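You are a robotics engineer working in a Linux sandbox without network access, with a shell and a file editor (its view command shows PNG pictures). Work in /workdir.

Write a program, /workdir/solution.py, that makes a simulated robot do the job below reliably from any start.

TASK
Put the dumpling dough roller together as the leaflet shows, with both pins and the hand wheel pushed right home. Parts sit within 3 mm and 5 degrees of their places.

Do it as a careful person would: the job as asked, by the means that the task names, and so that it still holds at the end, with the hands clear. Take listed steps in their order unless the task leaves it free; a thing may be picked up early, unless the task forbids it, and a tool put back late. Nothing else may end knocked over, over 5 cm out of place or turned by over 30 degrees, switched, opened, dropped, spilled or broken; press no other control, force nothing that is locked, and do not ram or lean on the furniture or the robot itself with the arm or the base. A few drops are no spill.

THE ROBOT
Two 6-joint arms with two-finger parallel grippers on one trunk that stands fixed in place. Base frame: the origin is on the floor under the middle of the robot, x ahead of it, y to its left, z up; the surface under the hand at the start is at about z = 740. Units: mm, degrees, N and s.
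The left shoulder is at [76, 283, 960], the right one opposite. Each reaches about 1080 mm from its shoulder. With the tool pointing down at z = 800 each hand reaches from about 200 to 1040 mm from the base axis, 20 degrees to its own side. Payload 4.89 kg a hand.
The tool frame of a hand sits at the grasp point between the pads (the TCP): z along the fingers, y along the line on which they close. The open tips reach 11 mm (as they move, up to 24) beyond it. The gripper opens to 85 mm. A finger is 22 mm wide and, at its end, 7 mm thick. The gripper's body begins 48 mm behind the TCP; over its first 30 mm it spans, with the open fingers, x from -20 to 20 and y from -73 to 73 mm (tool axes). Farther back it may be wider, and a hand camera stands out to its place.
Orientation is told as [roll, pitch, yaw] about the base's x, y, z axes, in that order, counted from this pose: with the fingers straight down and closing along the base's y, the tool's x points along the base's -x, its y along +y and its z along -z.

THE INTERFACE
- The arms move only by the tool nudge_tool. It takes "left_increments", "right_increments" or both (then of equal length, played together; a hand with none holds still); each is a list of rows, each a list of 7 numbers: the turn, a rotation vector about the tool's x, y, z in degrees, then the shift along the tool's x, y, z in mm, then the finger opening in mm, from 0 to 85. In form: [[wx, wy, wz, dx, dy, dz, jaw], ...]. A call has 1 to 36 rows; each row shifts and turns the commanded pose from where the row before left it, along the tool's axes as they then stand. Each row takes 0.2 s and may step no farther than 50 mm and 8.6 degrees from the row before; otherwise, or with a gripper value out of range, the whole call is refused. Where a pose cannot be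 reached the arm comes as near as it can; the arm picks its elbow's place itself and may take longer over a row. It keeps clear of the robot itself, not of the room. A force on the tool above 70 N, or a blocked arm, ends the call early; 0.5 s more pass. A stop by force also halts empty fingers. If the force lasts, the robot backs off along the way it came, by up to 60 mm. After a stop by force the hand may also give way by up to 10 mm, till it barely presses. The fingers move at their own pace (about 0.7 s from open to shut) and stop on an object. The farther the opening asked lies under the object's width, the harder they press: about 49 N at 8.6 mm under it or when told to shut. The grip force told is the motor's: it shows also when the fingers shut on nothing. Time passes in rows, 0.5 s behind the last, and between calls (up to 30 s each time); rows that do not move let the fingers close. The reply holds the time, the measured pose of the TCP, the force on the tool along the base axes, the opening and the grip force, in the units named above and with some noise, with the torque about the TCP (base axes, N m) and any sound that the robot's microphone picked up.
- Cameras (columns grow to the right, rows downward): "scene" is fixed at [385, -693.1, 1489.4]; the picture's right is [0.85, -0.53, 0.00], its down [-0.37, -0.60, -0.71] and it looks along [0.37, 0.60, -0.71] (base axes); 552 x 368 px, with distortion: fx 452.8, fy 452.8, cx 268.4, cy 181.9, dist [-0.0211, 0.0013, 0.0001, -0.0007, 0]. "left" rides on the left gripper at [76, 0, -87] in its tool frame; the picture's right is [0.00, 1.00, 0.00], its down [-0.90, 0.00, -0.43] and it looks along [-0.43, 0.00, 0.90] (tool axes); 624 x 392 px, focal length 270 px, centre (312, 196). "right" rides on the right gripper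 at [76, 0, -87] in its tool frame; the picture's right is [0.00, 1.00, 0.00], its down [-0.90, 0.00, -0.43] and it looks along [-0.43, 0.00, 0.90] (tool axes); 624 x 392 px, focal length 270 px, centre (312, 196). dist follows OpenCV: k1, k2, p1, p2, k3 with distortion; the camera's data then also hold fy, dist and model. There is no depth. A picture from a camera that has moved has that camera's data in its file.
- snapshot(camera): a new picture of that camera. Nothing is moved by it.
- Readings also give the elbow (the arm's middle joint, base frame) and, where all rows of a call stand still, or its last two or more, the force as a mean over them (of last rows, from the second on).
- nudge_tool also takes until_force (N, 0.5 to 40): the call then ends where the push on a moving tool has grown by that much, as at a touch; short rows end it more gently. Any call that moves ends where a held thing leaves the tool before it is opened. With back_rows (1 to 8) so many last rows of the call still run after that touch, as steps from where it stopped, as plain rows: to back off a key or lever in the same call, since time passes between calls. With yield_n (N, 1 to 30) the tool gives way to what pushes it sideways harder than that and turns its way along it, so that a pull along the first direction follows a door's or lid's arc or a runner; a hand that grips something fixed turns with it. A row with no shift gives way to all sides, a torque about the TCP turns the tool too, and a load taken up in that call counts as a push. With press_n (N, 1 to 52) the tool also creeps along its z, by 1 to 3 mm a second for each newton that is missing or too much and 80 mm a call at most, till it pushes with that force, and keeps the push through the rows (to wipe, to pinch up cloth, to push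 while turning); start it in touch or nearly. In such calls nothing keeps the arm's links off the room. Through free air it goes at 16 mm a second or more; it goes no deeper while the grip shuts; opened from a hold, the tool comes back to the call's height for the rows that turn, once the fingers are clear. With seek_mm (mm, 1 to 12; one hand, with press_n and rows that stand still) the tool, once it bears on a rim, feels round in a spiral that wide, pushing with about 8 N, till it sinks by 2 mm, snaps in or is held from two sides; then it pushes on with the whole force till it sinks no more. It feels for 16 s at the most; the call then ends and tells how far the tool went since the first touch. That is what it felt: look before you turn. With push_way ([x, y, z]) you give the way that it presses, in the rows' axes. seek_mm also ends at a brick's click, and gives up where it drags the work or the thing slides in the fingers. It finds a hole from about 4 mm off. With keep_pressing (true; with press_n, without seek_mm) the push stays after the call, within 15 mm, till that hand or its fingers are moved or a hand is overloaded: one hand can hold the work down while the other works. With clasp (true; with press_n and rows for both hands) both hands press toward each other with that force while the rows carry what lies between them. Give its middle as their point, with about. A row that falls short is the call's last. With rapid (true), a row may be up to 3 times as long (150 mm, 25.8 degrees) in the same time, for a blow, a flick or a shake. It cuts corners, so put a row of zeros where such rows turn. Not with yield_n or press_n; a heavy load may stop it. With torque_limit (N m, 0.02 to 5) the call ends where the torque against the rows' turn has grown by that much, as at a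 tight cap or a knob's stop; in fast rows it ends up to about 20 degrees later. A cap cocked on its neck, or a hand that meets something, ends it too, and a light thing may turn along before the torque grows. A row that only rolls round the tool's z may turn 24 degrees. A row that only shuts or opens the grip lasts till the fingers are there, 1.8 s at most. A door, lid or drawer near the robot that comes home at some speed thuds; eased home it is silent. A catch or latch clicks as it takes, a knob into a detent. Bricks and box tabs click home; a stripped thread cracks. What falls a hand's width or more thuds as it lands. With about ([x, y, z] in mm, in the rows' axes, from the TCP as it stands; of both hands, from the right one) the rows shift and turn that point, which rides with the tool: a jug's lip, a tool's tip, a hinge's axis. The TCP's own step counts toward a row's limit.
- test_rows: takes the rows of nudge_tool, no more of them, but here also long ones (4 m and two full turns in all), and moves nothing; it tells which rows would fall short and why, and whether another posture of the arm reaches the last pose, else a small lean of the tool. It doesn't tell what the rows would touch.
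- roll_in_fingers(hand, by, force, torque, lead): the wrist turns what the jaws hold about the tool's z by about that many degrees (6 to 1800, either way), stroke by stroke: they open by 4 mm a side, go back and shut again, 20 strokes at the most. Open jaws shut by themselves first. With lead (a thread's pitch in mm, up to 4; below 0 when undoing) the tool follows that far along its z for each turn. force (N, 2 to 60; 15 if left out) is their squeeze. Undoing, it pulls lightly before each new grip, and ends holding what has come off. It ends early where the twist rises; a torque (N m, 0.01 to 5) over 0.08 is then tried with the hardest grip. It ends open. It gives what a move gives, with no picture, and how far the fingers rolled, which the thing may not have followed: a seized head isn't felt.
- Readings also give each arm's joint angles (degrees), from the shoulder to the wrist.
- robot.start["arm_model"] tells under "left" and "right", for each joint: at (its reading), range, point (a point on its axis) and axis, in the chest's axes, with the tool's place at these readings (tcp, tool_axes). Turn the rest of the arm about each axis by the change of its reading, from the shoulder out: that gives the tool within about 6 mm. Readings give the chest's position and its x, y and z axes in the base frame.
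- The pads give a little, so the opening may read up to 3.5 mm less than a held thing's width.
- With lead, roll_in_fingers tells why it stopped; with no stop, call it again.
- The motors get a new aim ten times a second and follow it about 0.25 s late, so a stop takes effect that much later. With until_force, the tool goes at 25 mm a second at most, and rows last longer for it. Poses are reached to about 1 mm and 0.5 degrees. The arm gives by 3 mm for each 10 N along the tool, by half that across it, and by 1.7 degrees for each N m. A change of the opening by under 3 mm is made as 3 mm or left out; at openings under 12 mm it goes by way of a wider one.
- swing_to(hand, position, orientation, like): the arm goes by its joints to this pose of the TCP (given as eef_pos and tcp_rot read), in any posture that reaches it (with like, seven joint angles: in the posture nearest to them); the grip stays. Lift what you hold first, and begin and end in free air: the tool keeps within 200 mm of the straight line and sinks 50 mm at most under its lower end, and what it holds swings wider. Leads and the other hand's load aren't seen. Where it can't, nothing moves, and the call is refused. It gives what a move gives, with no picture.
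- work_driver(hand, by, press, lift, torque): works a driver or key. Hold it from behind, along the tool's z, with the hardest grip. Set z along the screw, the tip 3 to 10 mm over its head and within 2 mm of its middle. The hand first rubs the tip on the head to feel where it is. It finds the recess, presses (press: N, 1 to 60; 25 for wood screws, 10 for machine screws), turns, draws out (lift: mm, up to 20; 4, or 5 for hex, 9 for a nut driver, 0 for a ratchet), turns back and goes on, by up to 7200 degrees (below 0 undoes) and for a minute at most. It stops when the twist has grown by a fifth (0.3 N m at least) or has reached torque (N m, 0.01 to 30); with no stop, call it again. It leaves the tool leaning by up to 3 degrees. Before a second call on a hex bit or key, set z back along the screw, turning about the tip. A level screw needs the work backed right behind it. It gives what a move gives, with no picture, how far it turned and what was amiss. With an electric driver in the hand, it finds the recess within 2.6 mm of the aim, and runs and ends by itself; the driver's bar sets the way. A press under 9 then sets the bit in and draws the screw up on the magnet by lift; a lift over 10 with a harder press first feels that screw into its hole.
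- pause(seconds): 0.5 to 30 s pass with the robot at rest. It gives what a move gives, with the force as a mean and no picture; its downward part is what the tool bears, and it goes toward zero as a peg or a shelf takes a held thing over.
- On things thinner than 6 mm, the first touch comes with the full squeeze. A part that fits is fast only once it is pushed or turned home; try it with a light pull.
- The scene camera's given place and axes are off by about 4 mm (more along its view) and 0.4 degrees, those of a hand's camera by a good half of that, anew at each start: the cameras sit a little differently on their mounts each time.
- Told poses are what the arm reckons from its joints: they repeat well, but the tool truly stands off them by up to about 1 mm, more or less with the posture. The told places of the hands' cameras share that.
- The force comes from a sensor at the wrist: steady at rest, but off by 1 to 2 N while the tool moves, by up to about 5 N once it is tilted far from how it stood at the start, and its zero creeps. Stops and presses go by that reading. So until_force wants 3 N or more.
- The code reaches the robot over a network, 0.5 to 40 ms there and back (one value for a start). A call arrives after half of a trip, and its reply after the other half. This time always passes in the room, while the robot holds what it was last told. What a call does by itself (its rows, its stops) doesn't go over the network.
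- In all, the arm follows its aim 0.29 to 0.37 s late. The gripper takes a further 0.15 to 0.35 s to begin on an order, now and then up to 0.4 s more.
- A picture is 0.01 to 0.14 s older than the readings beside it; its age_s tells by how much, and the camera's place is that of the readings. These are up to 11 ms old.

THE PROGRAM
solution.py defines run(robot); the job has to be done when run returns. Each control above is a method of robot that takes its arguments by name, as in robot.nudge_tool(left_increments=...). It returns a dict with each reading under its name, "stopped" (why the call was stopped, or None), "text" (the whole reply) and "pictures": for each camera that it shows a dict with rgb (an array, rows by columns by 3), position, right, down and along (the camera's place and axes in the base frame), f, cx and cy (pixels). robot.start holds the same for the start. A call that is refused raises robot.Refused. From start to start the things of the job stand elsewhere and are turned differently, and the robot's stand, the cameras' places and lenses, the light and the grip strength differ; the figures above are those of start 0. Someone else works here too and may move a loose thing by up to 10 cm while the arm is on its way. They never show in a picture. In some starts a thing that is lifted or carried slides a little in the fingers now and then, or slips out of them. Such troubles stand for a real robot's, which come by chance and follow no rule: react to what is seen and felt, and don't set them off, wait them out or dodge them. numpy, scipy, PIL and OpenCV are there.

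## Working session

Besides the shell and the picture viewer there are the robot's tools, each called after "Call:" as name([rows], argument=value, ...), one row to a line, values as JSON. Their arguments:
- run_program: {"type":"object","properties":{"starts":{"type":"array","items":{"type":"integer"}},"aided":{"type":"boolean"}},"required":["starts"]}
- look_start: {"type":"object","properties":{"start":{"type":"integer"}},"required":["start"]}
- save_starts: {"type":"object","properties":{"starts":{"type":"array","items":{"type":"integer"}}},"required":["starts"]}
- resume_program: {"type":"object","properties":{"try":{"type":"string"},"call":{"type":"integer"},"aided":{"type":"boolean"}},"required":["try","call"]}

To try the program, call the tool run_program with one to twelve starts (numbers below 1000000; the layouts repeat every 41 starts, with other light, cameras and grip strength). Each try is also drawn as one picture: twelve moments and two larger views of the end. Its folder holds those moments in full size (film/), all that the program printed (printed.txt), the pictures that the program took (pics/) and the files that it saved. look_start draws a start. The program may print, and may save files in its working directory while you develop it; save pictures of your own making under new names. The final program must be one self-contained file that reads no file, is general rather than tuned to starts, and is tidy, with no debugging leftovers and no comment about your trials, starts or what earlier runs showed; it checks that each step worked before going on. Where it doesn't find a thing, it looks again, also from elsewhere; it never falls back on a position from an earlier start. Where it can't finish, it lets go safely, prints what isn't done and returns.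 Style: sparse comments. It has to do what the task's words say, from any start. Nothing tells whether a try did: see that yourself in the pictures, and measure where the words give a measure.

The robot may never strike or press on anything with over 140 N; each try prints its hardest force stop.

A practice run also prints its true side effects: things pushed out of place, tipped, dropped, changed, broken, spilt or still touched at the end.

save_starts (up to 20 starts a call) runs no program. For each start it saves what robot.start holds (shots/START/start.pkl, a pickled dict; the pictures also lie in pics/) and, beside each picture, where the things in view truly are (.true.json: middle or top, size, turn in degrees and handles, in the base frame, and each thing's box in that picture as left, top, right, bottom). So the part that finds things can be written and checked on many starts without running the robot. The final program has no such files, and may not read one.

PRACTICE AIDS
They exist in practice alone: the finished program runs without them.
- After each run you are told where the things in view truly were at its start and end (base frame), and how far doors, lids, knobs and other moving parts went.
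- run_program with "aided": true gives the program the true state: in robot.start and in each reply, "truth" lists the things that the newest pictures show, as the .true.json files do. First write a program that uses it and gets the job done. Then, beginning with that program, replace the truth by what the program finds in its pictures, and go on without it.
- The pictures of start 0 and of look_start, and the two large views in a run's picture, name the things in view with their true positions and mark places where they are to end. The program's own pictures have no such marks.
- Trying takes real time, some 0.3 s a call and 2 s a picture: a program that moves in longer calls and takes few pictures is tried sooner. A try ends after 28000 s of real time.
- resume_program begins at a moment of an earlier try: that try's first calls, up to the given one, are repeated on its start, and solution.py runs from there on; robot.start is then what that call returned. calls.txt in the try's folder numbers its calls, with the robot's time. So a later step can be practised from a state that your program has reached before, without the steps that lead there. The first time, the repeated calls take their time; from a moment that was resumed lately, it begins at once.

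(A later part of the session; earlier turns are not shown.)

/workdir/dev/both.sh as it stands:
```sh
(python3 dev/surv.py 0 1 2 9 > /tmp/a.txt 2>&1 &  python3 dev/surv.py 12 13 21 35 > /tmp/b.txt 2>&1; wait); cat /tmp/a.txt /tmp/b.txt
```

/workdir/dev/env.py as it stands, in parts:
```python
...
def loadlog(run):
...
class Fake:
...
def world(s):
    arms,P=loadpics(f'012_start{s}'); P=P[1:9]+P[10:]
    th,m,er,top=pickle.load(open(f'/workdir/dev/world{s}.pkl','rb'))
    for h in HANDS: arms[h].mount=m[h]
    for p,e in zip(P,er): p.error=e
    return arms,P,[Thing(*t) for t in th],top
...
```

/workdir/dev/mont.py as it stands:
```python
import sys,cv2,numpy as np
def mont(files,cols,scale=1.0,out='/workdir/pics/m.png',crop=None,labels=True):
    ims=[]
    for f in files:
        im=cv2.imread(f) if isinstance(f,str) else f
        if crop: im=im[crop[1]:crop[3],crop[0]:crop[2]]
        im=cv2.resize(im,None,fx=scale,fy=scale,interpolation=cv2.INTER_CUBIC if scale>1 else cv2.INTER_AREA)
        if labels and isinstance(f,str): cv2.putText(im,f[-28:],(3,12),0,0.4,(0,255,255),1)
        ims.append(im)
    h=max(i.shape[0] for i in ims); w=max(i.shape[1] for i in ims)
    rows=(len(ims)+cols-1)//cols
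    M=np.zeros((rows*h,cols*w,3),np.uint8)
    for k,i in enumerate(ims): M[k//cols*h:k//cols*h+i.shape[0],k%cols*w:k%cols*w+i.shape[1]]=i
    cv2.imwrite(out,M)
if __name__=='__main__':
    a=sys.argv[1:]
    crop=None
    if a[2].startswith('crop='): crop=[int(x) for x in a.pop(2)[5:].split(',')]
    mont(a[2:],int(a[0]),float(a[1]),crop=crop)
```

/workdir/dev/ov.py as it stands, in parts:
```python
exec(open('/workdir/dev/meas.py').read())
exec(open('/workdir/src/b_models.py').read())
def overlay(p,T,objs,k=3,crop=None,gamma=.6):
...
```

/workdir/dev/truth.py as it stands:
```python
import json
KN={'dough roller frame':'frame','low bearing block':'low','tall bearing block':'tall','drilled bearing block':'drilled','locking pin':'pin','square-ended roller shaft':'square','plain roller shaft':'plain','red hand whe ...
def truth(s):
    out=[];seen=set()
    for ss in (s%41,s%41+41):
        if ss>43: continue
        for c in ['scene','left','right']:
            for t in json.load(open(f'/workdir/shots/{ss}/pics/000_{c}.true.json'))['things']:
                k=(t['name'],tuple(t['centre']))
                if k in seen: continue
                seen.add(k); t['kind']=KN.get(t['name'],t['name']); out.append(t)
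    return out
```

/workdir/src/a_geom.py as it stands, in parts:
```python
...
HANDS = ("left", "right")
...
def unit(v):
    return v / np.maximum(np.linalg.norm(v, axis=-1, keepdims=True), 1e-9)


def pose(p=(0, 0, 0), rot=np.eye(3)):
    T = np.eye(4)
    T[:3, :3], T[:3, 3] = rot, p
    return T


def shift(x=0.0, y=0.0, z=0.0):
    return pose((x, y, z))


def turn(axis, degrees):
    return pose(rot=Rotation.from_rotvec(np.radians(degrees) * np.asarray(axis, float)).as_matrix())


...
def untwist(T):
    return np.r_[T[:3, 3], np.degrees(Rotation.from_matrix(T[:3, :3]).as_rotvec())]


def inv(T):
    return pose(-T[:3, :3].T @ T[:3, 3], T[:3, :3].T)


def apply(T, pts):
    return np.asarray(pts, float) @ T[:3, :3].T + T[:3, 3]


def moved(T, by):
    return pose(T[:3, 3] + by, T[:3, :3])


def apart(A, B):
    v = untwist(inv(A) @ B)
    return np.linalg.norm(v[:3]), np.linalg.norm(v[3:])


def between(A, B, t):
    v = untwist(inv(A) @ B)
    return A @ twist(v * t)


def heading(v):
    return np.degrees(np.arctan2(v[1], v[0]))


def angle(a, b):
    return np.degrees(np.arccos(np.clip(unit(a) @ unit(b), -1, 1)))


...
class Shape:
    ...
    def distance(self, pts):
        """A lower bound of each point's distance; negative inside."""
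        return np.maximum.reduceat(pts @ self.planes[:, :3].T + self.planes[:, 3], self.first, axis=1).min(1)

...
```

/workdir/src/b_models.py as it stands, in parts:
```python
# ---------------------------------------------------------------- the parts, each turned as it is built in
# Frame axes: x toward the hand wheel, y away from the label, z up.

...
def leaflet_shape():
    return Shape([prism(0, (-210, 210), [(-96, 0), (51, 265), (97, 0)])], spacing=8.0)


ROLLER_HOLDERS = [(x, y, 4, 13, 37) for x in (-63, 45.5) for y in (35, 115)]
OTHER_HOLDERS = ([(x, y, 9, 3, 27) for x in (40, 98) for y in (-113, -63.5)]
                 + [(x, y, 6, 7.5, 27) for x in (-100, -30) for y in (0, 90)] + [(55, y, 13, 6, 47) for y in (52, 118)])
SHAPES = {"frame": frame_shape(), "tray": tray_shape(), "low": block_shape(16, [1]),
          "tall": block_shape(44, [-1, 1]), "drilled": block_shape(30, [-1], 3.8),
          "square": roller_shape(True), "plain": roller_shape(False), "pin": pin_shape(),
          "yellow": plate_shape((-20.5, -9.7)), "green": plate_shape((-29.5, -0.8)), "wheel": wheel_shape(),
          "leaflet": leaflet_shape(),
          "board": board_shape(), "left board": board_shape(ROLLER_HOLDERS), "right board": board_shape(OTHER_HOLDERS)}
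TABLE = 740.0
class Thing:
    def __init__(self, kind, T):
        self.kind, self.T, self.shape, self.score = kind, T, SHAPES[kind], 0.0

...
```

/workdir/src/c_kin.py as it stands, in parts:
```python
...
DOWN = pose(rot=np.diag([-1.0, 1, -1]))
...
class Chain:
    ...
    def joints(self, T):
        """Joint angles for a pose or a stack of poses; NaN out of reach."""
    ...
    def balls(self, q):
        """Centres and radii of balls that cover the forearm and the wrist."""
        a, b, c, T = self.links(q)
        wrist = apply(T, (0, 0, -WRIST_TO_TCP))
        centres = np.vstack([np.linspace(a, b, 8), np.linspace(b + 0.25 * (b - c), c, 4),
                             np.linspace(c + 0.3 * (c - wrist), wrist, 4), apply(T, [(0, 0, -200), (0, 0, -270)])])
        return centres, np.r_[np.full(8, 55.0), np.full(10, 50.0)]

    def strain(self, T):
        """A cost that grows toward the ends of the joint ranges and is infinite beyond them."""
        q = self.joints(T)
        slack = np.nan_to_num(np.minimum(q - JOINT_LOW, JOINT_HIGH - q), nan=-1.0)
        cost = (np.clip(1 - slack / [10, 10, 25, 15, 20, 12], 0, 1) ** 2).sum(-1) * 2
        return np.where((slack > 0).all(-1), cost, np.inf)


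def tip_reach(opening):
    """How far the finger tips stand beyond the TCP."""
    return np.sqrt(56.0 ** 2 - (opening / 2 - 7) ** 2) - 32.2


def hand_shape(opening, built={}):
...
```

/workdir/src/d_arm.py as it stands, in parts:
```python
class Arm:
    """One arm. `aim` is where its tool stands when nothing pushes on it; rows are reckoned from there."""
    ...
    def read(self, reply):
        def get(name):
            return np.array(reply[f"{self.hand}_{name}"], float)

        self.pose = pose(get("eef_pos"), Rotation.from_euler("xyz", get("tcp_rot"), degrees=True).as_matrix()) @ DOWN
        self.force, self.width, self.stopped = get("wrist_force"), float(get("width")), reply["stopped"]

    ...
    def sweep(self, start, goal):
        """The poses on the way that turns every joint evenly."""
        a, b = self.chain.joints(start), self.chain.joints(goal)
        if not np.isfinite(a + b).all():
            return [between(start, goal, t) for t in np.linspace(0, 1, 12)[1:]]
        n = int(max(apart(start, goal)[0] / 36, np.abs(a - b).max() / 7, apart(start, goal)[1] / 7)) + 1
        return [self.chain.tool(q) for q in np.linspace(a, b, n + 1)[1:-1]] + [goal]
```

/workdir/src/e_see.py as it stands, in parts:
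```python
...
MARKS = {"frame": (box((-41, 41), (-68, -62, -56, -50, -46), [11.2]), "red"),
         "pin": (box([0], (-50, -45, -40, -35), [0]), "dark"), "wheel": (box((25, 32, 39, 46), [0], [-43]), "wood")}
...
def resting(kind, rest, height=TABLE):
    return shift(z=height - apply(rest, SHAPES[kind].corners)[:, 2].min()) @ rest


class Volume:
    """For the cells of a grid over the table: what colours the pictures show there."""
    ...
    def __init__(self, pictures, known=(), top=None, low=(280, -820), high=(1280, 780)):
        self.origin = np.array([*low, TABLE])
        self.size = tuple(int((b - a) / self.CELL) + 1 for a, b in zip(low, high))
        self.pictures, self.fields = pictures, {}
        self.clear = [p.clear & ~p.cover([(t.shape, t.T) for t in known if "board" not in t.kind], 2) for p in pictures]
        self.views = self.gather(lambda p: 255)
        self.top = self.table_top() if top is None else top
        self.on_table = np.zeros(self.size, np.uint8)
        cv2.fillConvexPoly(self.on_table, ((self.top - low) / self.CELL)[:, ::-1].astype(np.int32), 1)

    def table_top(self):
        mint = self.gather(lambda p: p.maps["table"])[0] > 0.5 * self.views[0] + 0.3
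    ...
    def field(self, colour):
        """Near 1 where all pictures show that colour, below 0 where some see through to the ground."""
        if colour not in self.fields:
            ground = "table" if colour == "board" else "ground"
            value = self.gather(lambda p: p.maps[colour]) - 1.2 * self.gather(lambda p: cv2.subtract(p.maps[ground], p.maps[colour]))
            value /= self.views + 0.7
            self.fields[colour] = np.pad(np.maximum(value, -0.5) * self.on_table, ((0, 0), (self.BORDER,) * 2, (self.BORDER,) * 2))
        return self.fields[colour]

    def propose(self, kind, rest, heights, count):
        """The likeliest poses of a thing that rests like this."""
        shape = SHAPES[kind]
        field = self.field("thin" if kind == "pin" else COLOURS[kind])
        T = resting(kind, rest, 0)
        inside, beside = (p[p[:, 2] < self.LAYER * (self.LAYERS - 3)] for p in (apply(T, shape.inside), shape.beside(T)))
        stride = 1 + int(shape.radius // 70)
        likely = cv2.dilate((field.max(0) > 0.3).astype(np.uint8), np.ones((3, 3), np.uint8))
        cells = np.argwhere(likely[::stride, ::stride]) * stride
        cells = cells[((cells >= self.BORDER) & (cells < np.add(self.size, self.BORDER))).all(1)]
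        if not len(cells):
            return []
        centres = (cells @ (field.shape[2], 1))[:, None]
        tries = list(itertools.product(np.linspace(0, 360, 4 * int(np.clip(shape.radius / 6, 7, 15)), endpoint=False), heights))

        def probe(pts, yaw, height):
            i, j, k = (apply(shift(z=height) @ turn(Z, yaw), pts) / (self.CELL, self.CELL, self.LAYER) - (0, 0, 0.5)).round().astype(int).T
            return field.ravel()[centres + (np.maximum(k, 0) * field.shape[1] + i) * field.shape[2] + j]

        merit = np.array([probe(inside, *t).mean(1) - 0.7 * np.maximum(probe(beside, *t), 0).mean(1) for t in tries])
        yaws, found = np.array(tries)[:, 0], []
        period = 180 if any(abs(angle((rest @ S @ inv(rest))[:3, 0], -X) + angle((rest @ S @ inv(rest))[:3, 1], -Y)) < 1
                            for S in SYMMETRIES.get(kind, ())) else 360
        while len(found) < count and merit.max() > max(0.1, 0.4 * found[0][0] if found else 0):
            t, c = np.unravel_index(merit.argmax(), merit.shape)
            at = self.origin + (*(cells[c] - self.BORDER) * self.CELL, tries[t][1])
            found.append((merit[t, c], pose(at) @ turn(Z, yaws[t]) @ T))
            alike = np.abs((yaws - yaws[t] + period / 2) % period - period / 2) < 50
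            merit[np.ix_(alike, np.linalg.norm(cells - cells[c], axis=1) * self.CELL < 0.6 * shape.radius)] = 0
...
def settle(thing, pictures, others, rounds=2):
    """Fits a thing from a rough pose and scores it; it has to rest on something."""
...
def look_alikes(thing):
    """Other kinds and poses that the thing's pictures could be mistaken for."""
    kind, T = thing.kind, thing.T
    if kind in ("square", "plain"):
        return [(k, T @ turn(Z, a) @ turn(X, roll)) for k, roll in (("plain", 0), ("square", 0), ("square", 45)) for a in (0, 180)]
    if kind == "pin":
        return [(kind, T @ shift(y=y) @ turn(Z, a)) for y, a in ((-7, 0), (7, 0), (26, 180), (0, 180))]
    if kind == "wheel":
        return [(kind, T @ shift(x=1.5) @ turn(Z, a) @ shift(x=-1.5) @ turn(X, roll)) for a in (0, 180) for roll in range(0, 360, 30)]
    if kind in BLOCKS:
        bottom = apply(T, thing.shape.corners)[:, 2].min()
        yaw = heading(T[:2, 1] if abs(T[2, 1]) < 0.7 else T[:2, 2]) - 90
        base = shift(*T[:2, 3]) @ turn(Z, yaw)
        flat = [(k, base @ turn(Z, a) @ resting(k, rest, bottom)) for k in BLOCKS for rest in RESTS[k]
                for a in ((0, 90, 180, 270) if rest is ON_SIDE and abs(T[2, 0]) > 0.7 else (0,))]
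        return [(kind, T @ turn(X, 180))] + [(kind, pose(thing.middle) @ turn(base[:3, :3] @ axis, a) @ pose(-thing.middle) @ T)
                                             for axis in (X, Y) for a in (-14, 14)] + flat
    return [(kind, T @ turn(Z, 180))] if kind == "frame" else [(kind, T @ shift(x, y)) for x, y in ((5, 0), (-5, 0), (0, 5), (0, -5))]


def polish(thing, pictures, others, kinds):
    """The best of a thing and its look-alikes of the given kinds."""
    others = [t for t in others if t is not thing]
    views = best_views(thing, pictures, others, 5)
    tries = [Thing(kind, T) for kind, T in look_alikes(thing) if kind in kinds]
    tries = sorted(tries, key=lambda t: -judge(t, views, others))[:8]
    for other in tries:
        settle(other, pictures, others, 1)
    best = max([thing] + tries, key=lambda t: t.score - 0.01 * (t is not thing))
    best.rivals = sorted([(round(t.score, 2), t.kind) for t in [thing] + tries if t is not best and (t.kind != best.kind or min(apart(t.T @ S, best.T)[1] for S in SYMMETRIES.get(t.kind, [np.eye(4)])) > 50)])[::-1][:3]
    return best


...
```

```bash
cd /workdir; python3 - <<'E'
s=open('/workdir/src/b_models.py').read()
s=s.replace("[(-96, 0), (51, 265), (97, 0)]","[(-96, 0), (50, 268), (94, 0)]")
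s=s.replace("""for y in (-113, -63.5)]
""","""for y in (-113, -63.5)] + [(x, -137, 5, 5, 15) for x in (40, 98)]
""")
open('/workdir/src/b_models.py','w').write(s)
s=open('/workdir/src/e_see.py').read()
s=s.replace("value /= self.views + 0.7","value /= self.views + 1.2")
s=s.replace("(field.max(0) > 0.3)","(field.max(0) > 0.22)")
s=s.replace("""        def probe(pts, yaw, height):""","""        def probe(field, pts, yaw, height):""")
s=s.replace("""        merit = np.array([probe(inside, *t).mean(1) - 0.7 * np.maximum(probe(beside, *t), 0).mean(1) for t in tries])
""","""        merit = np.array([probe(field, inside, *t).mean(1) - 0.7 * np.maximum(probe(field, beside, *t), 0).mean(1) for t in tries])
        if kind in MARKS:
            marks, paint = MARKS[kind]
            merit += [0.4 * np.maximum(probe(self.field(paint), apply(T, marks), *t), 0).mean(1) for t in tries]
""")
s=s.replace("""        return [(k, T @ turn(Z, a) @ turn(X, roll)) for k, roll in (("plain", 0), ("square", 0), ("square", 45)) for a in (0, 180)]""",
"""        return [(k, T @ shift(x) @ turn(Z, a) @ turn(X, roll)) for k, roll in (("plain", 0), ("square", 0), ("square", 45))
                for a in (0, 180) for x in (-40, -30, -15, 0, 15, 30, 40)]""")
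s=s.replace("""    return [(kind, T @ turn(Z, 180))] if kind == "frame" else [(kind, T @ shift(x, y)) for x, y in ((5, 0), (-5, 0), (0, 5), (0, -5))]
""","""    nudges = [shift(6), shift(-6), shift(y=6), shift(y=-6), turn(Z, 4), turn(Z, -4)]
    return [(kind, T @ nudge) for nudge in nudges + [turn(Z, 180)] * (kind == "frame")]
""")
s=s.replace("""    for other in tries:
        settle(other, pictures, others, 1)
    best = max""","""    for other in tries:
        settle(other, pictures, others, 1 + (thing.shape.radius > 110))
    best = max""")
s=s.replace("""if "board" not in t.kind], 2) for p in pictures]""","""if "board" not in t.kind], 3) for p in pictures]""")
open('/workdir/src/e_see.py','w').write(s)
E
sh dev/both.sh | grep -o '^[0-9]* [0-9]*s\|leaflet.*\|!![^;]*\|MISS.*\|pin 0[^;]*' | tr '\n' ' '
```

```text
0 36s leaflet [983.7   48.9  -90.79] pin 0.79 e1.5 pin 0.75 e1.5 1 33s leaflet [924.87  45.32 -90.52] pin 0.74 e1.5 !!pin 0.48/pin 0.4 [479.7 772.6 -15.5] tilt 6/0 2 34s leaflet [1024.94   76.04  -88.4 ] pin 0.81 e2.1 pin 0.77 e1.6 9 34s leaflet [1028.93   92.68  -89.09] !!pin 0.84 [ 1.4 -0.5  3.1] tilt 3/0 pin 0.76 e3.0 12 32s leaflet [ 926.88 -114.53  -92.05] pin 0.79 e3.0 pin 0.79 e1.4 13 32s leaflet [1130.17  -51.45  -90.71] pin 0.76 e1.9 pin 0.78 e1.5 21 36s leaflet [1030.82  -34.63   90.55] pin 0.82 e1.6 pin 0.79 e1.2 MISSING ['pin', 'pin'] ['pin'] 35 32s leaflet [1114.97 -223.46  -89.05] pin 0.83 e1.2 
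```

```bash
cd /workdir; cat > /tmp/t.py <<'E'
exec(open('/workdir/dev/env.py').read())
ims=[]
for s in (1,35):
    arms,P,T,top=world(s); K=[t for t in T if t.kind!='pin']
    V=Volume(P,K,top)
    for m,Q in V.propose('pin',UPRIGHT,(0,7,15),9):
        t=Thing('pin',Q); sc=settle(t,P,K,1); print(s,round(m,2),Q[:3,3],round(heading(Q[:2,0])),'->',untwist(t.T)[:3],round(sc,2),t.parts)
    f=V.field('thin')[:5].max(0)[70:-70,70:-70]; g=V.field('dark')[:5].max(0)[70:-70,70:-70]
    ims.append(cv2.resize((np.dstack([f,f,np.maximum(f,g)]).clip(0,1)*255).astype(np.uint8),None,fx=2,fy=2,interpolation=0))
mont(ims,2)
E
python3 /tmp/t.py
```

```text
1 0.97 [ 544.  -296.   766.6] -90 -> [ 548.63 -295.19  766.56] 0.75 [0.82 0.43 0.94 0.02]
1 0.86 [1024.   308.   751.6] 0 -> [1024.39  306.4   750.69] 0.42 [0.3  0.23 0.55 0.36]
1 0.84 [1024.   344.   751.6] 0 -> [1029.85  343.01  744.51] 0.23 [0.3  0.23 0.67 0.06]
1 0.84 [1024.   356.   751.6] 180 -> [1031.22  358.63  747.4 ] 0.38 [0.35 0.26 0.63 0.15]
1 0.84 [1024.   396.   751.6] 180 -> [1029.31  402.42  750.37] 0.47 [0.35 0.27 0.75 0.22]
1 0.84 [1024.   484.   751.6] 0 -> [1028.45  479.36  751.76] 0.48 [0.35 0.29 0.8  0.16]
1 0.83 [ 580.  -296.   766.6] 90 -> [ 587.3  -297.45  766.63] 0.39 [ 0.35  0.36  0.8  -0.32]
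1 0.83 [1024.   380.   751.6] 0 -> [1029.5   374.57  749.37] 0.42 [0.4  0.22 0.7  0.17]
1 0.8 [1020.   580.   758.6] 0 -> [1022.81  578.37  757.69] 0.47 [0.33 0.33 0.93 0.04]
35 1.01 [ 728.  -496.   766.6] -90 -> [ 728.6  -498.16  767.84] 0.82 [0.78 0.47 0.97 0.28]
35 0.88 [412.  148.  766.6] 180 -> [410.15 149.99 761.59] 0.27 [ 0.28  0.21  0.94 -0.05]
35 0.88 [ 412.  -116.   766.6] 180 -> [ 409.71 -118.05  758.95] 0.22 [ 0.27  0.16  0.94 -0.09]
35 0.86 [412.  120.  766.6] 0 -> [410.17 127.43 761.29] 0.27 [ 0.3   0.21  0.94 -0.09]
35 0.86 [ 412.  -144.   766.6] 0 -> [ 409.48 -141.21  758.82] 0.23 [ 0.28  0.18  0.94 -0.14]
35 0.81 [ 412.  -328.   758.6] 180 -> [ 406.9  -324.02  741.81] 0.24 [0.27 0.22 0.82 0.13]
35 0.8 [ 760.  -500.   766.6] 90 -> [ 756.58 -498.06  766.91] 0.52 [ 0.48  0.53  0.98 -0.32]
35 0.8 [412.  -76.  758.6] 180 -> [407.64 -79.56 742.02] 0.27 [0.33 0.24 0.85 0.02]
35 0.79 [ 412.  -180.   766.6] 0 -> [ 409.42 -177.74  758.64] 0.22 [ 0.27  0.18  0.85 -0.13]
```

View /workdir/pics/m.png

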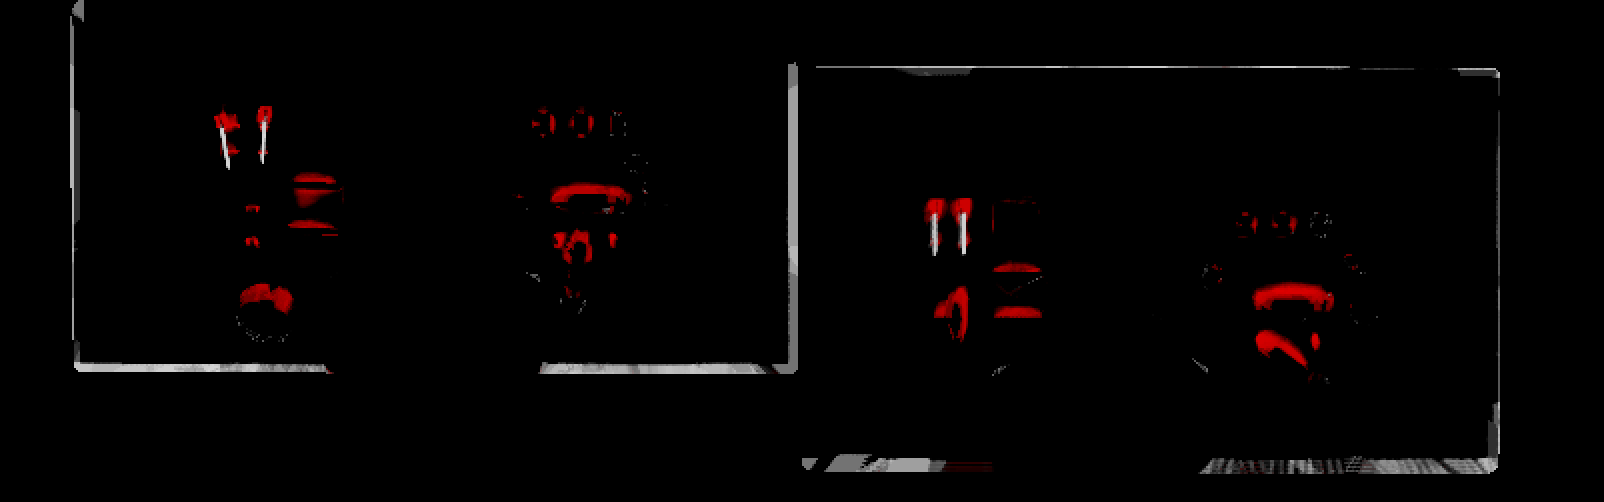

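```bash
cd /workdir; python3 - <<'E'
s=open('/workdir/src/e_see.py').read()
s=s.replace("np.maximum(value, -0.5) * self.on_table, (","np.maximum(value, -0.5), (")
s=s.replace("""        cells = np.argwhere(likely[::stride, ::stride]) * stride
        cells = cells[((cells >= self.BORDER) & (cells < np.add(self.size, self.BORDER))).all(1)]
""","""        cells = np.argwhere((likely & np.pad(self.on_table, self.BORDER))[::stride, ::stride]) * stride
""")
s=s.replace("""[:, ::-1].astype(np.int32), 1)
""","""[:, ::-1].astype(np.int32), 1)
        self.on_table = cv2.erode(self.on_table, np.ones((11, 11)))
""")
s=s.replace("""        tries = list(itertools.product(np.linspace(0, 360, 4 * int(np.clip(shape.radius / 6, 7, 15)), endpoint=False), heights))
""","""        yaws = np.linspace(0, 360, 4 * int(np.clip(shape.radius / 6, 7, 15)), endpoint=False)
        tries = list(itertools.product(np.arange(220, 321, 4) if kind == "leaflet" else yaws, heights))
""")
open('/workdir/src/e_see.py','w').write(s)
E
sh dev/both.sh | grep -o '^[0-9]* [0-9]*s\|leaflet.*\|!![^;]*\|MISS.*\|pin 0[^;]*' | tr '\n' ' '
```

```text
0 31s leaflet [983.69  48.92 -90.79] pin 0.79 e1.5 pin 0.75 e1.5 1 29s leaflet [924.88  45.37 -90.53] pin 0.78 e2.1 pin 0.74 e1.5 2 31s leaflet [1024.91   76.07  -88.4 ] pin 0.82 e1.5 pin 0.77 e1.4 9 31s leaflet [1028.93   92.68  -89.09] !!pin 0.84 [ 1.4 -0.5  3.1] tilt 3/0 pin 0.76 e3.0 12 30s leaflet [ 926.91 -114.47  -92.06] pin 0.80 e2.7 pin 0.78 e0.8 13 29s leaflet [1130.1   -51.49  -90.72] pin 0.79 e1.2 pin 0.79 e1.5 21 33s leaflet [1031.06  -33.49  -90.09] pin 0.82 e1.7 pin 0.79 e1.5 35 30s leaflet [1110.32 -226.33  -87.16] pin 0.83 e1.3 pin 0.77 e2.6 
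```

```bash
cd /workdir; cat > src/f_plan.py <<'E'


# ---------------------------------------------------------------- seats and grips

POST_TOP = 146.7


class Seat:
    """Where a part ends in the frame's axes, and the way it goes in."""

    def __init__(self, name, kind, at, way=-Z, travel=None, shorts=(0,)):
        self.name, self.kind, self.T, self.way, self.shorts = name, kind, pose(at), way, shorts
        self.travel = travel or POST_TOP + 9 - at[2] - SHAPES[kind].low[2]
        self.part = None


def seats():
    def pair(name, kind, y, z, *args, **options):
        return [Seat(f"{name} on the {side} side", kind, (x, y, z), *args, **options) for side, x in (("gear", -56.2), ("wheel", 56.2))]

    slides = (0, 4, 8, 12, 16, 20, 25)
    return [Seat("flour tray", "tray", (0, 0, 20)), *pair("low block", "low", 0, 63.7, shorts=slides),
            Seat("square-ended roller", "square", (0, 0, 71.2)), *pair("tall block", "tall", 0, 93.7, shorts=slides[:3]),
            Seat("plain roller", "plain", (0, 0, 115.2)), *pair("drilled block", "drilled", 0, 130.7, shorts=slides[:4]),
            *pair("pin", "pin", -9.4, 134.8, Y, 92, (0, 6, 12)), Seat("green plate", "green", (0, 30.1, 109), shorts=slides[:3]),
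            Seat("yellow plate", "yellow", (0, -30.1, 109), shorts=slides[:3]), Seat("hand wheel", "wheel", (85, 0, 71.2), -X, 35, (0, 4, 8, 11))]


def ways_round(kind):
    """The turns of a part that leave it right in its seat, each with a cost."""
    if kind in ("plain", "pin"):
        return [(turn(X if kind == "plain" else Y, a), 0) for a in range(-60, 61, 20)]
    if kind in ("square", "wheel"):
        return [(turn(X, a), 2.0 * (kind == "wheel" and a != 0)) for a in (0, 90, 180, 270)]
    return [(S, 0) for S in SYMMETRIES[kind]]


def upright(thing):
    """Renames the roll of a round part so that its z points up as far as its symmetry allows."""
    if thing.kind in ("plain", "square", "pin"):
        rolls = [thing.T @ turn(Y if thing.kind == "pin" else X, a) for a in range(0, 360, 90 if thing.kind == "square" else 2)]
        thing.T = max(rolls, key=lambda T: T[2, 2])


@functools.cache
def grips(kind):
    """Tool poses in the part's axes, with the part's width there and a cost."""
    found, half = [], SHAPES[kind].high

    def add(tips, closing, approach, width, cost):
        for y in (closing, -closing):
            found.append((pose(tips - tip_reach(width) * approach, np.c_[np.cross(y, approach), y, approach]), width, cost))

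    def lean(axis, degrees, v):
        return turn(axis, degrees)[:3, :3] @ v

    if kind in BLOCKS:
        for k, degrees in itertools.product(range(3), range(0, 360, 15)):
            closing, approach = np.eye(3)[k], lean(np.eye(3)[k], degrees, np.eye(3)[k - 1])
            surface = (half / np.maximum(np.abs(approach), 1e-6)).min()
            for depth, cost in ((17, 0.0), (12, 0.15), (9, 0.6)) if k == 0 else ((surface + 4, 0.3), (surface - 2, 0.8)):
                add((depth - surface) * approach, closing, approach, 2 * half[k], cost)
    elif kind in ("square", "plain"):
        for roll, tilt, (depth, cost) in itertools.product(range(-75, 76, 15), (0, -15, 15, -30, 30), ((12, 0), (7, 0.5))):
            approach = lean(X, roll, lean(Y, tilt, -Z))
            add(depth * approach - 3 * X, lean(X, roll, Y), approach, 42, cost)
    elif kind == "pin":
        for roll, tilt, (depth, cost) in itertools.product(range(-40, 41, 20), (0, -15, 15, -30, 30, 45, 60), ((9, 0), (6, 0.2), (3, 1.0))):
            approach = lean(Y, roll, lean(X, tilt, -Z))
            add(depth * approach - 43 * Y, lean(Y, roll, X), approach, 23.4, cost)
    elif kind == "tray":
        for x, tilt, flip in itertools.product((0, -6, 6, -11, 11, -16, 16), (0, -10, 10), (1, -1)):
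            add(np.array([x, 0, -3.0 * flip]), Y, lean(Y, tilt, -Z * flip), 57, abs(x) / 20)
        for roll in range(30, 331, 30):
            add(np.array([0, 0, 0.0]), Y, lean(Y, roll, -Z), 57, 3) if roll % 90 else None
    elif kind == "wheel":
        for roll in range(0, 360, 15):
            approach = lean(X, roll, -Z)
            for radius, cost in ((36, 0), (43, 0.4)):
                add(1.5 * X - radius * approach, X, approach, 12, cost)
        for roll, tilt in itertools.product(range(0, 180, 30), (0, -25, 25, -50, 50)):
            approach = lean(X, roll, lean(Y, tilt, -X))
            add(np.array([39, 0, -43]) + 13 * approach, lean(X, roll, Y), approach, 17, 2.5)
    else:
        for x, tilt in itertools.product((0, -18, 18, -30, 30), range(-75, 76, 15)):
            add(np.array([x, 0, 59 - 22 * np.cos(np.radians(tilt))]), Y, lean(Y, tilt, -Z), 4, abs(x) / 40 + abs(tilt) / 100)
    return [np.array(column) for column in zip(*found)]


# ---------------------------------------------------------------- room to move

def nearest(shape, T, thing, limit):
    """The distance between a shape at T and a thing, or `limit` if it is at least that."""
    if np.linalg.norm(apply(T, shape.middle) - thing.middle) > shape.radius + thing.shape.radius + limit:
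        return limit
    across = inv(T) @ thing.T
    for a, b, M in ((shape, thing.shape, across), (thing.shape, shape, inv(across))):
        pts = apply(M, b.skin)
        pts = pts[((pts > a.low - limit) & (pts < a.high + limit)).all(1)]
        if len(pts):
            limit = min(limit, a.distance(pts).min())
    return limit


def has_room(shape, T, things, margin):
    return (apply(T, shape.corners)[:, 2].min() > TABLE + margin
            and all(nearest(shape, T, t, need) >= need for t in things for need in [max(margin, 12 * (t.kind == "leaflet"))]))


def arm_has_room(arm, T, things):
    if not np.isfinite(arm.chain.strain(T)) or T[1, 3] * arm.side < -340:
        return False
    centres, radii = arm.chain.balls(arm.chain.joints(T))
    return (centres[:, 2] - radii).min() > TABLE + 12 and all(
        (t.shape.distance(apply(inv(t.T), centres)) - radii).min() > 12 for t in things if t.shape.radius > 60)


def line_is_free(arm, a, b, opening, things, margin, every=14):
    steps = np.linspace(0, 1, int(apart(a, b)[0] / every) + 2)
    return (all(has_room(hand_shape(opening), between(a, b, t), things, margin) for t in steps)
            and all(arm_has_room(arm, T, things) for T in (a, b)))


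def route(arm, goal, things, load=None):
    """Poses that lead up, across and down to the goal, or None. `load` is a shape and its pose in the hand."""
    bodies = [(hand_shape(opening), np.eye(4)) for opening in {round(arm.width), round(arm.jaw)}] + ([load] if load else [])

    def free(poses, easy_ends):
        for T in poses:
            away = min(np.linalg.norm(T[:3, 3] - end[:3, 3]) for end in easy_ends)
            margin = min(20, away / 6 - 2)
            if away > 8 and not (arm_has_room(arm, T, things) and all(has_room(s, T @ at, things, margin) for s, at in bodies)):
                return False
        return True

    def exits(T):
        rise = max(0, TABLE + 190 - min(apply(T @ at, s.corners)[:, 2].min() for s, at in bodies))
        inward = unit((arm.chain.base - T[:3, 3]) * (1, 1, 0))
        for up, back in ((1, 0), (1, 40), (1, 90), (1, 160), (0.5, 0), (0.5, 60), (0.5, 160), (1.5, 100), (0, 0)):
            for lead in (0, 40) if back else (0,):
                corner = moved(T, min(lead, rise) * Z)
                top = moved(T, up * rise * Z + back * inward)
                way = [between(a, b, t) for a, b in ((T, corner), (corner, top)) for t in np.linspace(0, 1, int(apart(a, b)[0] / 25) + 2)[1:]]
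                if arm.chain.strain(top) < arm.chain.strain(T) + 1.2 and free(way, [T]):
                    yield [corner, top] if lead else [top]
                    break

    ends = arm.aim, goal
    if apart(*ends)[0] < 70 and apart(*ends)[1] < 30 and free([between(*ends, t) for t in (0.25, 0.5, 0.75)], ends):
        return [goal]
    outs, ins = (list(itertools.islice(exits(T), 3)) for T in ends)
    hubs = [[]] + [[shift(x, y * arm.side, 1120) @ DOWN] for x, y in ((560, 250), (500, 50), (520, 480))]
    for hub, out, into in itertools.product(hubs, outs, ins):
        stops = [out[-1], *hub, into[-1]]
        across = [T for a, b in zip(stops, stops[1:]) for T in arm.sweep(a, b)]
        if free(across, ends):
            return out + across + into[-2::-1] + [goal]
    return None


# ---------------------------------------------------------------- choosing arms and grips

BACK_OFF = 45.0


def check_pick(arm, part, G, width, things):
    """The cost and the finger opening for taking (or setting down) a part like this, or None."""
    T = part.T @ G
    if not arm_has_room(arm, moved(T, 30 * Z), things) or nearest(hand_shape(width + 8), T, part, 1.0) < 1.0:
        return None
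    for spare, margin, cost in ((16, 2.5, 0), (10, 1.5, 0.7), (6, 0.7, 2.5)):
        if line_is_free(arm, T, T @ shift(z=-BACK_OFF), min(85, width + spare), things, margin):
            return cost, min(85, width + spare)
    return None


def check_seat(arm, seat, home, way, G, width, things):
    """The cost, how far short of home the part is let go, and the pose to withdraw to; or None."""
    hover = moved(home, -seat.travel * way)
    if not has_room(SHAPES[seat.kind], hover, [t for t in things if not t.built and t.kind != "frame"], 2):
        return None
    for short in seat.shorts:
        part = Thing(seat.kind, moved(home, -short * way))
        T = part.T @ G
        if has_room(hand_shape(width + 5), T, things, 1.2):
            for back in (T @ shift(z=-BACK_OFF), moved(T, 60 * Z)):
                if (line_is_free(arm, T, back, width + 5, things, 1.0) and line_is_free(arm, T, back, width + 5, [part], 0.3)
                        and line_is_free(arm, T, hover @ G, width, things, 1.2)):
                    return short / 8, short, inv(T) @ back
            return None
    return None


def spare_places(kind, things, top):
    """Poses in which a part can be laid on free table between the arms."""
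    rests = [turn(Y, 11), turn(Y, -90)] if kind == "wheel" else [turn(X, -6)] if kind == "pin" else RESTS.get(kind, [UPRIGHT])
    if kind in ("yellow", "green"):
        return []
    spots = np.array([(x, y, TABLE + 5) for x in range(420, 900, 25) for y in range(-400, 401, 25)], float)
    room = np.min([t.shape.distance(apply(inv(t.T), spots)) for t in things], axis=0)
    room = np.minimum(room, [cv2.pointPolygonTest(top.astype(np.float32), (x, y), True) for x, y, _ in spots]) - SHAPES[kind].radius
    worth = np.where(room > 12, np.minimum(room, 70) - np.hypot(spots[:, 0] - 600, spots[:, 1]) / 6, -np.inf)
    places = []
    while len(places) < 3 and np.isfinite(worth.max()):
        places.append(spots[worth.argmax()])
        worth[np.linalg.norm(spots - places[-1], axis=1) < 130] = -np.inf
    return [shift(*p[:2]) @ turn(Z, yaw) @ resting(kind, rest) for p in places for yaw in range(0, 360, 30) for rest in rests]


class Move:
    """One carry: with this arm and grip, to a seat or (with `short` None) to a place on the table."""

    def __init__(self, arm, G, width, opening, target, short=None, back=None):
        self.arm, self.G, self.width, self.opening, self.target, self.short, self.back = arm, G, width, opening, target, short, back


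def plan(arms, part, seat, home, way, things, top, failed=()):
    """The cheapest chain of carries that takes the part to its seat: its cost and its moves."""
    G, widths, grip_costs = grips(part.kind)
    things = [t for t in things if t is not part]
    ends = ways_round(part.kind)
    states = np.array([part.T] + [home @ S for S, _ in ends] + spare_places(part.kind, things, top))
    goals, relays = slice(1, 1 + len(ends)), slice(1 + len(ends), None)
    tools = states[:, None] @ G
    tilt = np.degrees(np.arccos(np.clip(-tools[..., 2, 2], -1, 1)))
    lowest = np.stack([(tools[:, g, 2] @ np.c_[hand_shape(w + 6).corners, np.ones(len(hand_shape(w + 6).corners))].T).min(1)
                       for g, w in enumerate(widths)], 1)
    base = np.where((lowest > TABLE + 0.7) & (tilt < 100), (tilt / 45) ** 2 + grip_costs / 2, np.inf)
    base[goals] += np.array([c for _, c in ends])[:, None]
    away = tools @ shift(z=-BACK_OFF)
    away[goals] = tools[goals] - pose(seat.travel * way) + np.eye(4)
    costs = np.array([base + np.maximum(arm.chain.strain(tools), arm.chain.strain(away)) for arm in arms])
    for arm, T in failed:
        costs[arms.index(arm), 0] += 3 * (np.abs(tools[0] - T)[:, :3] / (0.3, 0.3, 0.3, 8) < 1).all((1, 2))
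    checked = {}
    while True:
        onward = [costs[:, goals].min(1)]
        values = []
        for _ in range(2 if len(states) > relays.start else 0):
            values.append((costs[:, relays] + onward[-1][:, None]).min((0, 2)) + 5)
            onward.append((costs[:, relays] + values[-1][:, None]).min(1))
        totals = costs[:, 0] + np.array(onward)
        hops, a, g = np.unravel_index(totals.argmin(), totals.shape)
        if not np.isfinite(totals.min()) or len(checked) > 2500:
            return np.inf, []
        chain = [(a, 0, g)]
        for level in range(hops - 1, -1, -1):
            s = relays.start + (costs[a, relays, g] + values[level]).argmin()
            chain.append((a, s, g))
            a, g = np.unravel_index((costs[:, s] + onward[level]).argmin(), (len(arms), len(G)))
            chain.append((a, s, g))
        chain.append((a, 1 + costs[a, goals, g].argmin(), g))
        fresh = [cell for cell in chain[-1:] + chain[:-1] if cell not in checked]
        if not fresh:
            return totals.min(), [Move(arms[a], G[g], widths[g], checked[a, s, g][1], states[end[1]], *(checked[end][1:] if end is chain[-1] else ()))
                                  for (a, s, g), end in zip(chain[::2], chain[1::2])]
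        a, s, g = cell = fresh[0]
        if goals.start <= s < goals.stop:
            checked[cell] = check_seat(arms[a], seat, states[s], way, G[g], widths[g], things)
        else:
            checked[cell] = check_pick(arms[a], Thing(part.kind, states[s]), G[g], widths[g], things)
        costs[cell] += checked[cell][0] if checked[cell] else np.inf
E
sed -i 's/self.kind, self.T, self.shape, self.score = kind, T, SHAPES\[kind\], 0.0/self.kind, self.T, self.shape, self.score, self.built = kind, T, SHAPES[kind], 0.0, False/' src/b_models.py
cat > dev/plans.py <<'E'
exec(open('/workdir/dev/env.py').read())
def desc(m,part): 
    return f"{m.arm.hand[0]}{angle((part@m.G)[:3,2],-Z):.0f}>{angle((m.target@m.G)[:3,2],-Z):.0f}"+(f"s{m.short}" if m.short else '')
for s in map(int,sys.argv[1:]):
    th,m,er,top=pickle.load(open(f'/workdir/dev/world{s}.pkl','rb')); T=[Thing(*t) for t in th]
    arms=[Arm(Fake(loadlog(f'012_start{s}')[0][2]),h) for h in HANDS]; F=T[1]; out=[]
    for seat in seats():
        t0=time.time(); opts=[]
        for p in T:
            if p.kind==seat.kind and not p.built:
                upright(p); opts.append((*plan(arms,p,seat,F.T@seat.T,F.T[:3,:3]@seat.way,T,top),p))
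        c,moves,p=min(opts,key=lambda o:o[0]); at=p.T; d=[]
        for mv in moves: d.append(desc(mv,at)); at=mv.target
        out.append(f"{seat.kind} {c:.1f} {' '.join(d)} ({time.time()-t0:.0f}s)"); p.T=F.T@seat.T; p.built=True
    print(s,untwist(F.T)[[0,1,5]].round(),'; '.join(out),flush=True)
E
(timeout 550 python3 dev/plans.py 0 1 2 9 > /tmp/a.txt 2>&1 & timeout 550 python3 dev/plans.py 12 13 21 35 > /tmp/b.txt 2>&1; wait); cat /tmp/a.txt /tmp/b.txt
```

```text
0 [ 744.   51. -112.] tray 0.6 l1>0 (1s); low 2.6 l2>0s16 (3s); low 2.7 l15>0s16 (1s); square 0.0 l2>0 (0s); tall 0.0 l1>0 (0s); tall 0.0 l1>0 (0s); plain 0.0 l3>0 (0s); drilled 0.7 l1>0s4 (1s); drilled 0.7 l2>0s4 (0s); pin 0.0 r1>0 (0s); pin 0.0 l1>0 (0s); green 0.1 r0>0 (0s); yellow 0.0 r0>0 (0s); wheel inf  (1s)
1 [676.  51.   9.] tray 0.6 l1>0 (0s); low 2.6 l1>0s16 (5s); low 2.6 l1>0s16 (2s); square 0.0 l1>0 (0s); tall 0.0 l0>0 (1s); tall 7.3 l46>45 l0>0 (0s); plain 0.0 l3>0 (0s); drilled 0.7 l0>0s4 (3s); drilled 0.7 l14>0s4 (2s); pin 0.0 l1>0 (4s); pin 2.5 r40>0 (4s); green 0.0 r0>0 (0s); yellow 0.0 l0>0 (0s); wheel inf  (0s)
2 [812.  31.  91.] tray 0.6 l0>0 (0s); low 2.7 l2>0s16 (3s); low 2.6 l3>0s16 (2s); square 0.0 l9>0 (0s); tall 0.1 l5>15 (0s); tall 0.0 l1>0 (0s); plain 0.0 l1>0 (0s); drilled 0.7 r1>0s4 (1s); drilled 0.7 l3>0s4 (1s); pin 1.3 r15>42 (1s); pin 1.4 l24>15 (1s); green 0.2 r0>0 (0s); yellow 0.4 l15>15 (0s); wheel inf  (0s)
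9 [791.  73. -61.] tray 0.6 l2>0 (0s); low 2.6 l1>0s16 (3s); low 15.1 l2>0 r45>45 l30>60 (1s); square 0.0 l4>0 (0s); tall 0.0 l0>0 (0s); tall 0.0 l0>0 (0s); plain 0.0 l1>0 (0s); drilled 0.7 l1>0s4 (1s); drilled 0.7 l1>0s4 (1s); pin 0.0 l3>0 (0s); pin 0.0 r3>0 (0s); green 1.2 l30>30 (0s); yellow 0.0 l0>0 (0s); wheel 6.9 r49>48 (0s)
12 [ 687.  -73. -170.] tray 0.6 l1>0 (0s); low 2.6 l2>0s16 (3s); low 13.1 l38>60 r30>60 (1s); square 0.0 l1>0 (0s); tall 0.0 l0>0 (0s); tall 0.0 l0>0 (0s); plain 0.0 l1>0 (0s); drilled 0.7 l0>0s4 (2s); drilled 0.7 l1>0s4 (1s); pin 0.0 r5>0 (0s); pin 0.0 r1>0 (0s); green 0.0 r0>0 (0s); yellow 0.0 r0>0 (0s); wheel 1.0 r0>0s8 (0s)
13 [897. -83. 116.] tray inf  (0s); low 5.3 r30>30s25 (2s); low 4.0 l15>15s25 (1s); square 5.3 l11>0 r15>15 (0s); tall 0.2 r15>15 (1s); tall 1.0 l30>30 (0s); plain inf  (1s); drilled 1.2 r29>15s4 (1s); drilled 1.3 l20>30s4 (0s); pin inf  (0s); pin 6.3 r1>6 l6>40 (1s); green 1.5 r15>15 (0s); yellow inf  (0s); wheel 3.0 r46>45s4 (0s)
21 [807. -32.  33.] tray 0.6 r2>0 (0s); low 2.6 l1>0s16 (2s); low 12.6 l31>60 l30>60 (1s); square 2.2 l29>33 (1s); tall 0.0 l0>0 (0s); tall 0.2 l15>15 (0s); plain inf  (2s); drilled 0.7 l0>0s4 (3s); drilled 13.7 l15>15 l45>45 l15>15s4 (1s); pin 0.0 r1>0 (0s); pin 0.2 r1>20 (0s); green 0.0 r0>0 (0s); yellow 0.1 r0>0 (0s); wheel inf  (0s)
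35 [ 855. -174.  -95.] tray 0.6 r1>0 (0s); low 3.6 r2>0s16 (2s); low 8.4 l0>0 r0>0s16 (1s); square 0.6 r26>21 (0s); tall 0.0 r0>0 (1s); tall 9.3 l45>45 r45>45 (0s); plain 6.2 l19>21 r0>0 (0s); drilled 0.7 r1>0s4 (1s); drilled 0.8 r17>0s4 (0s); pin 0.0 r0>0 (0s); pin 0.0 r1>0 (0s); green 0.4 r15>15 (0s); yellow 0.0 r0>0 (0s); wheel 1.0 r0>0s8 (0s)
```

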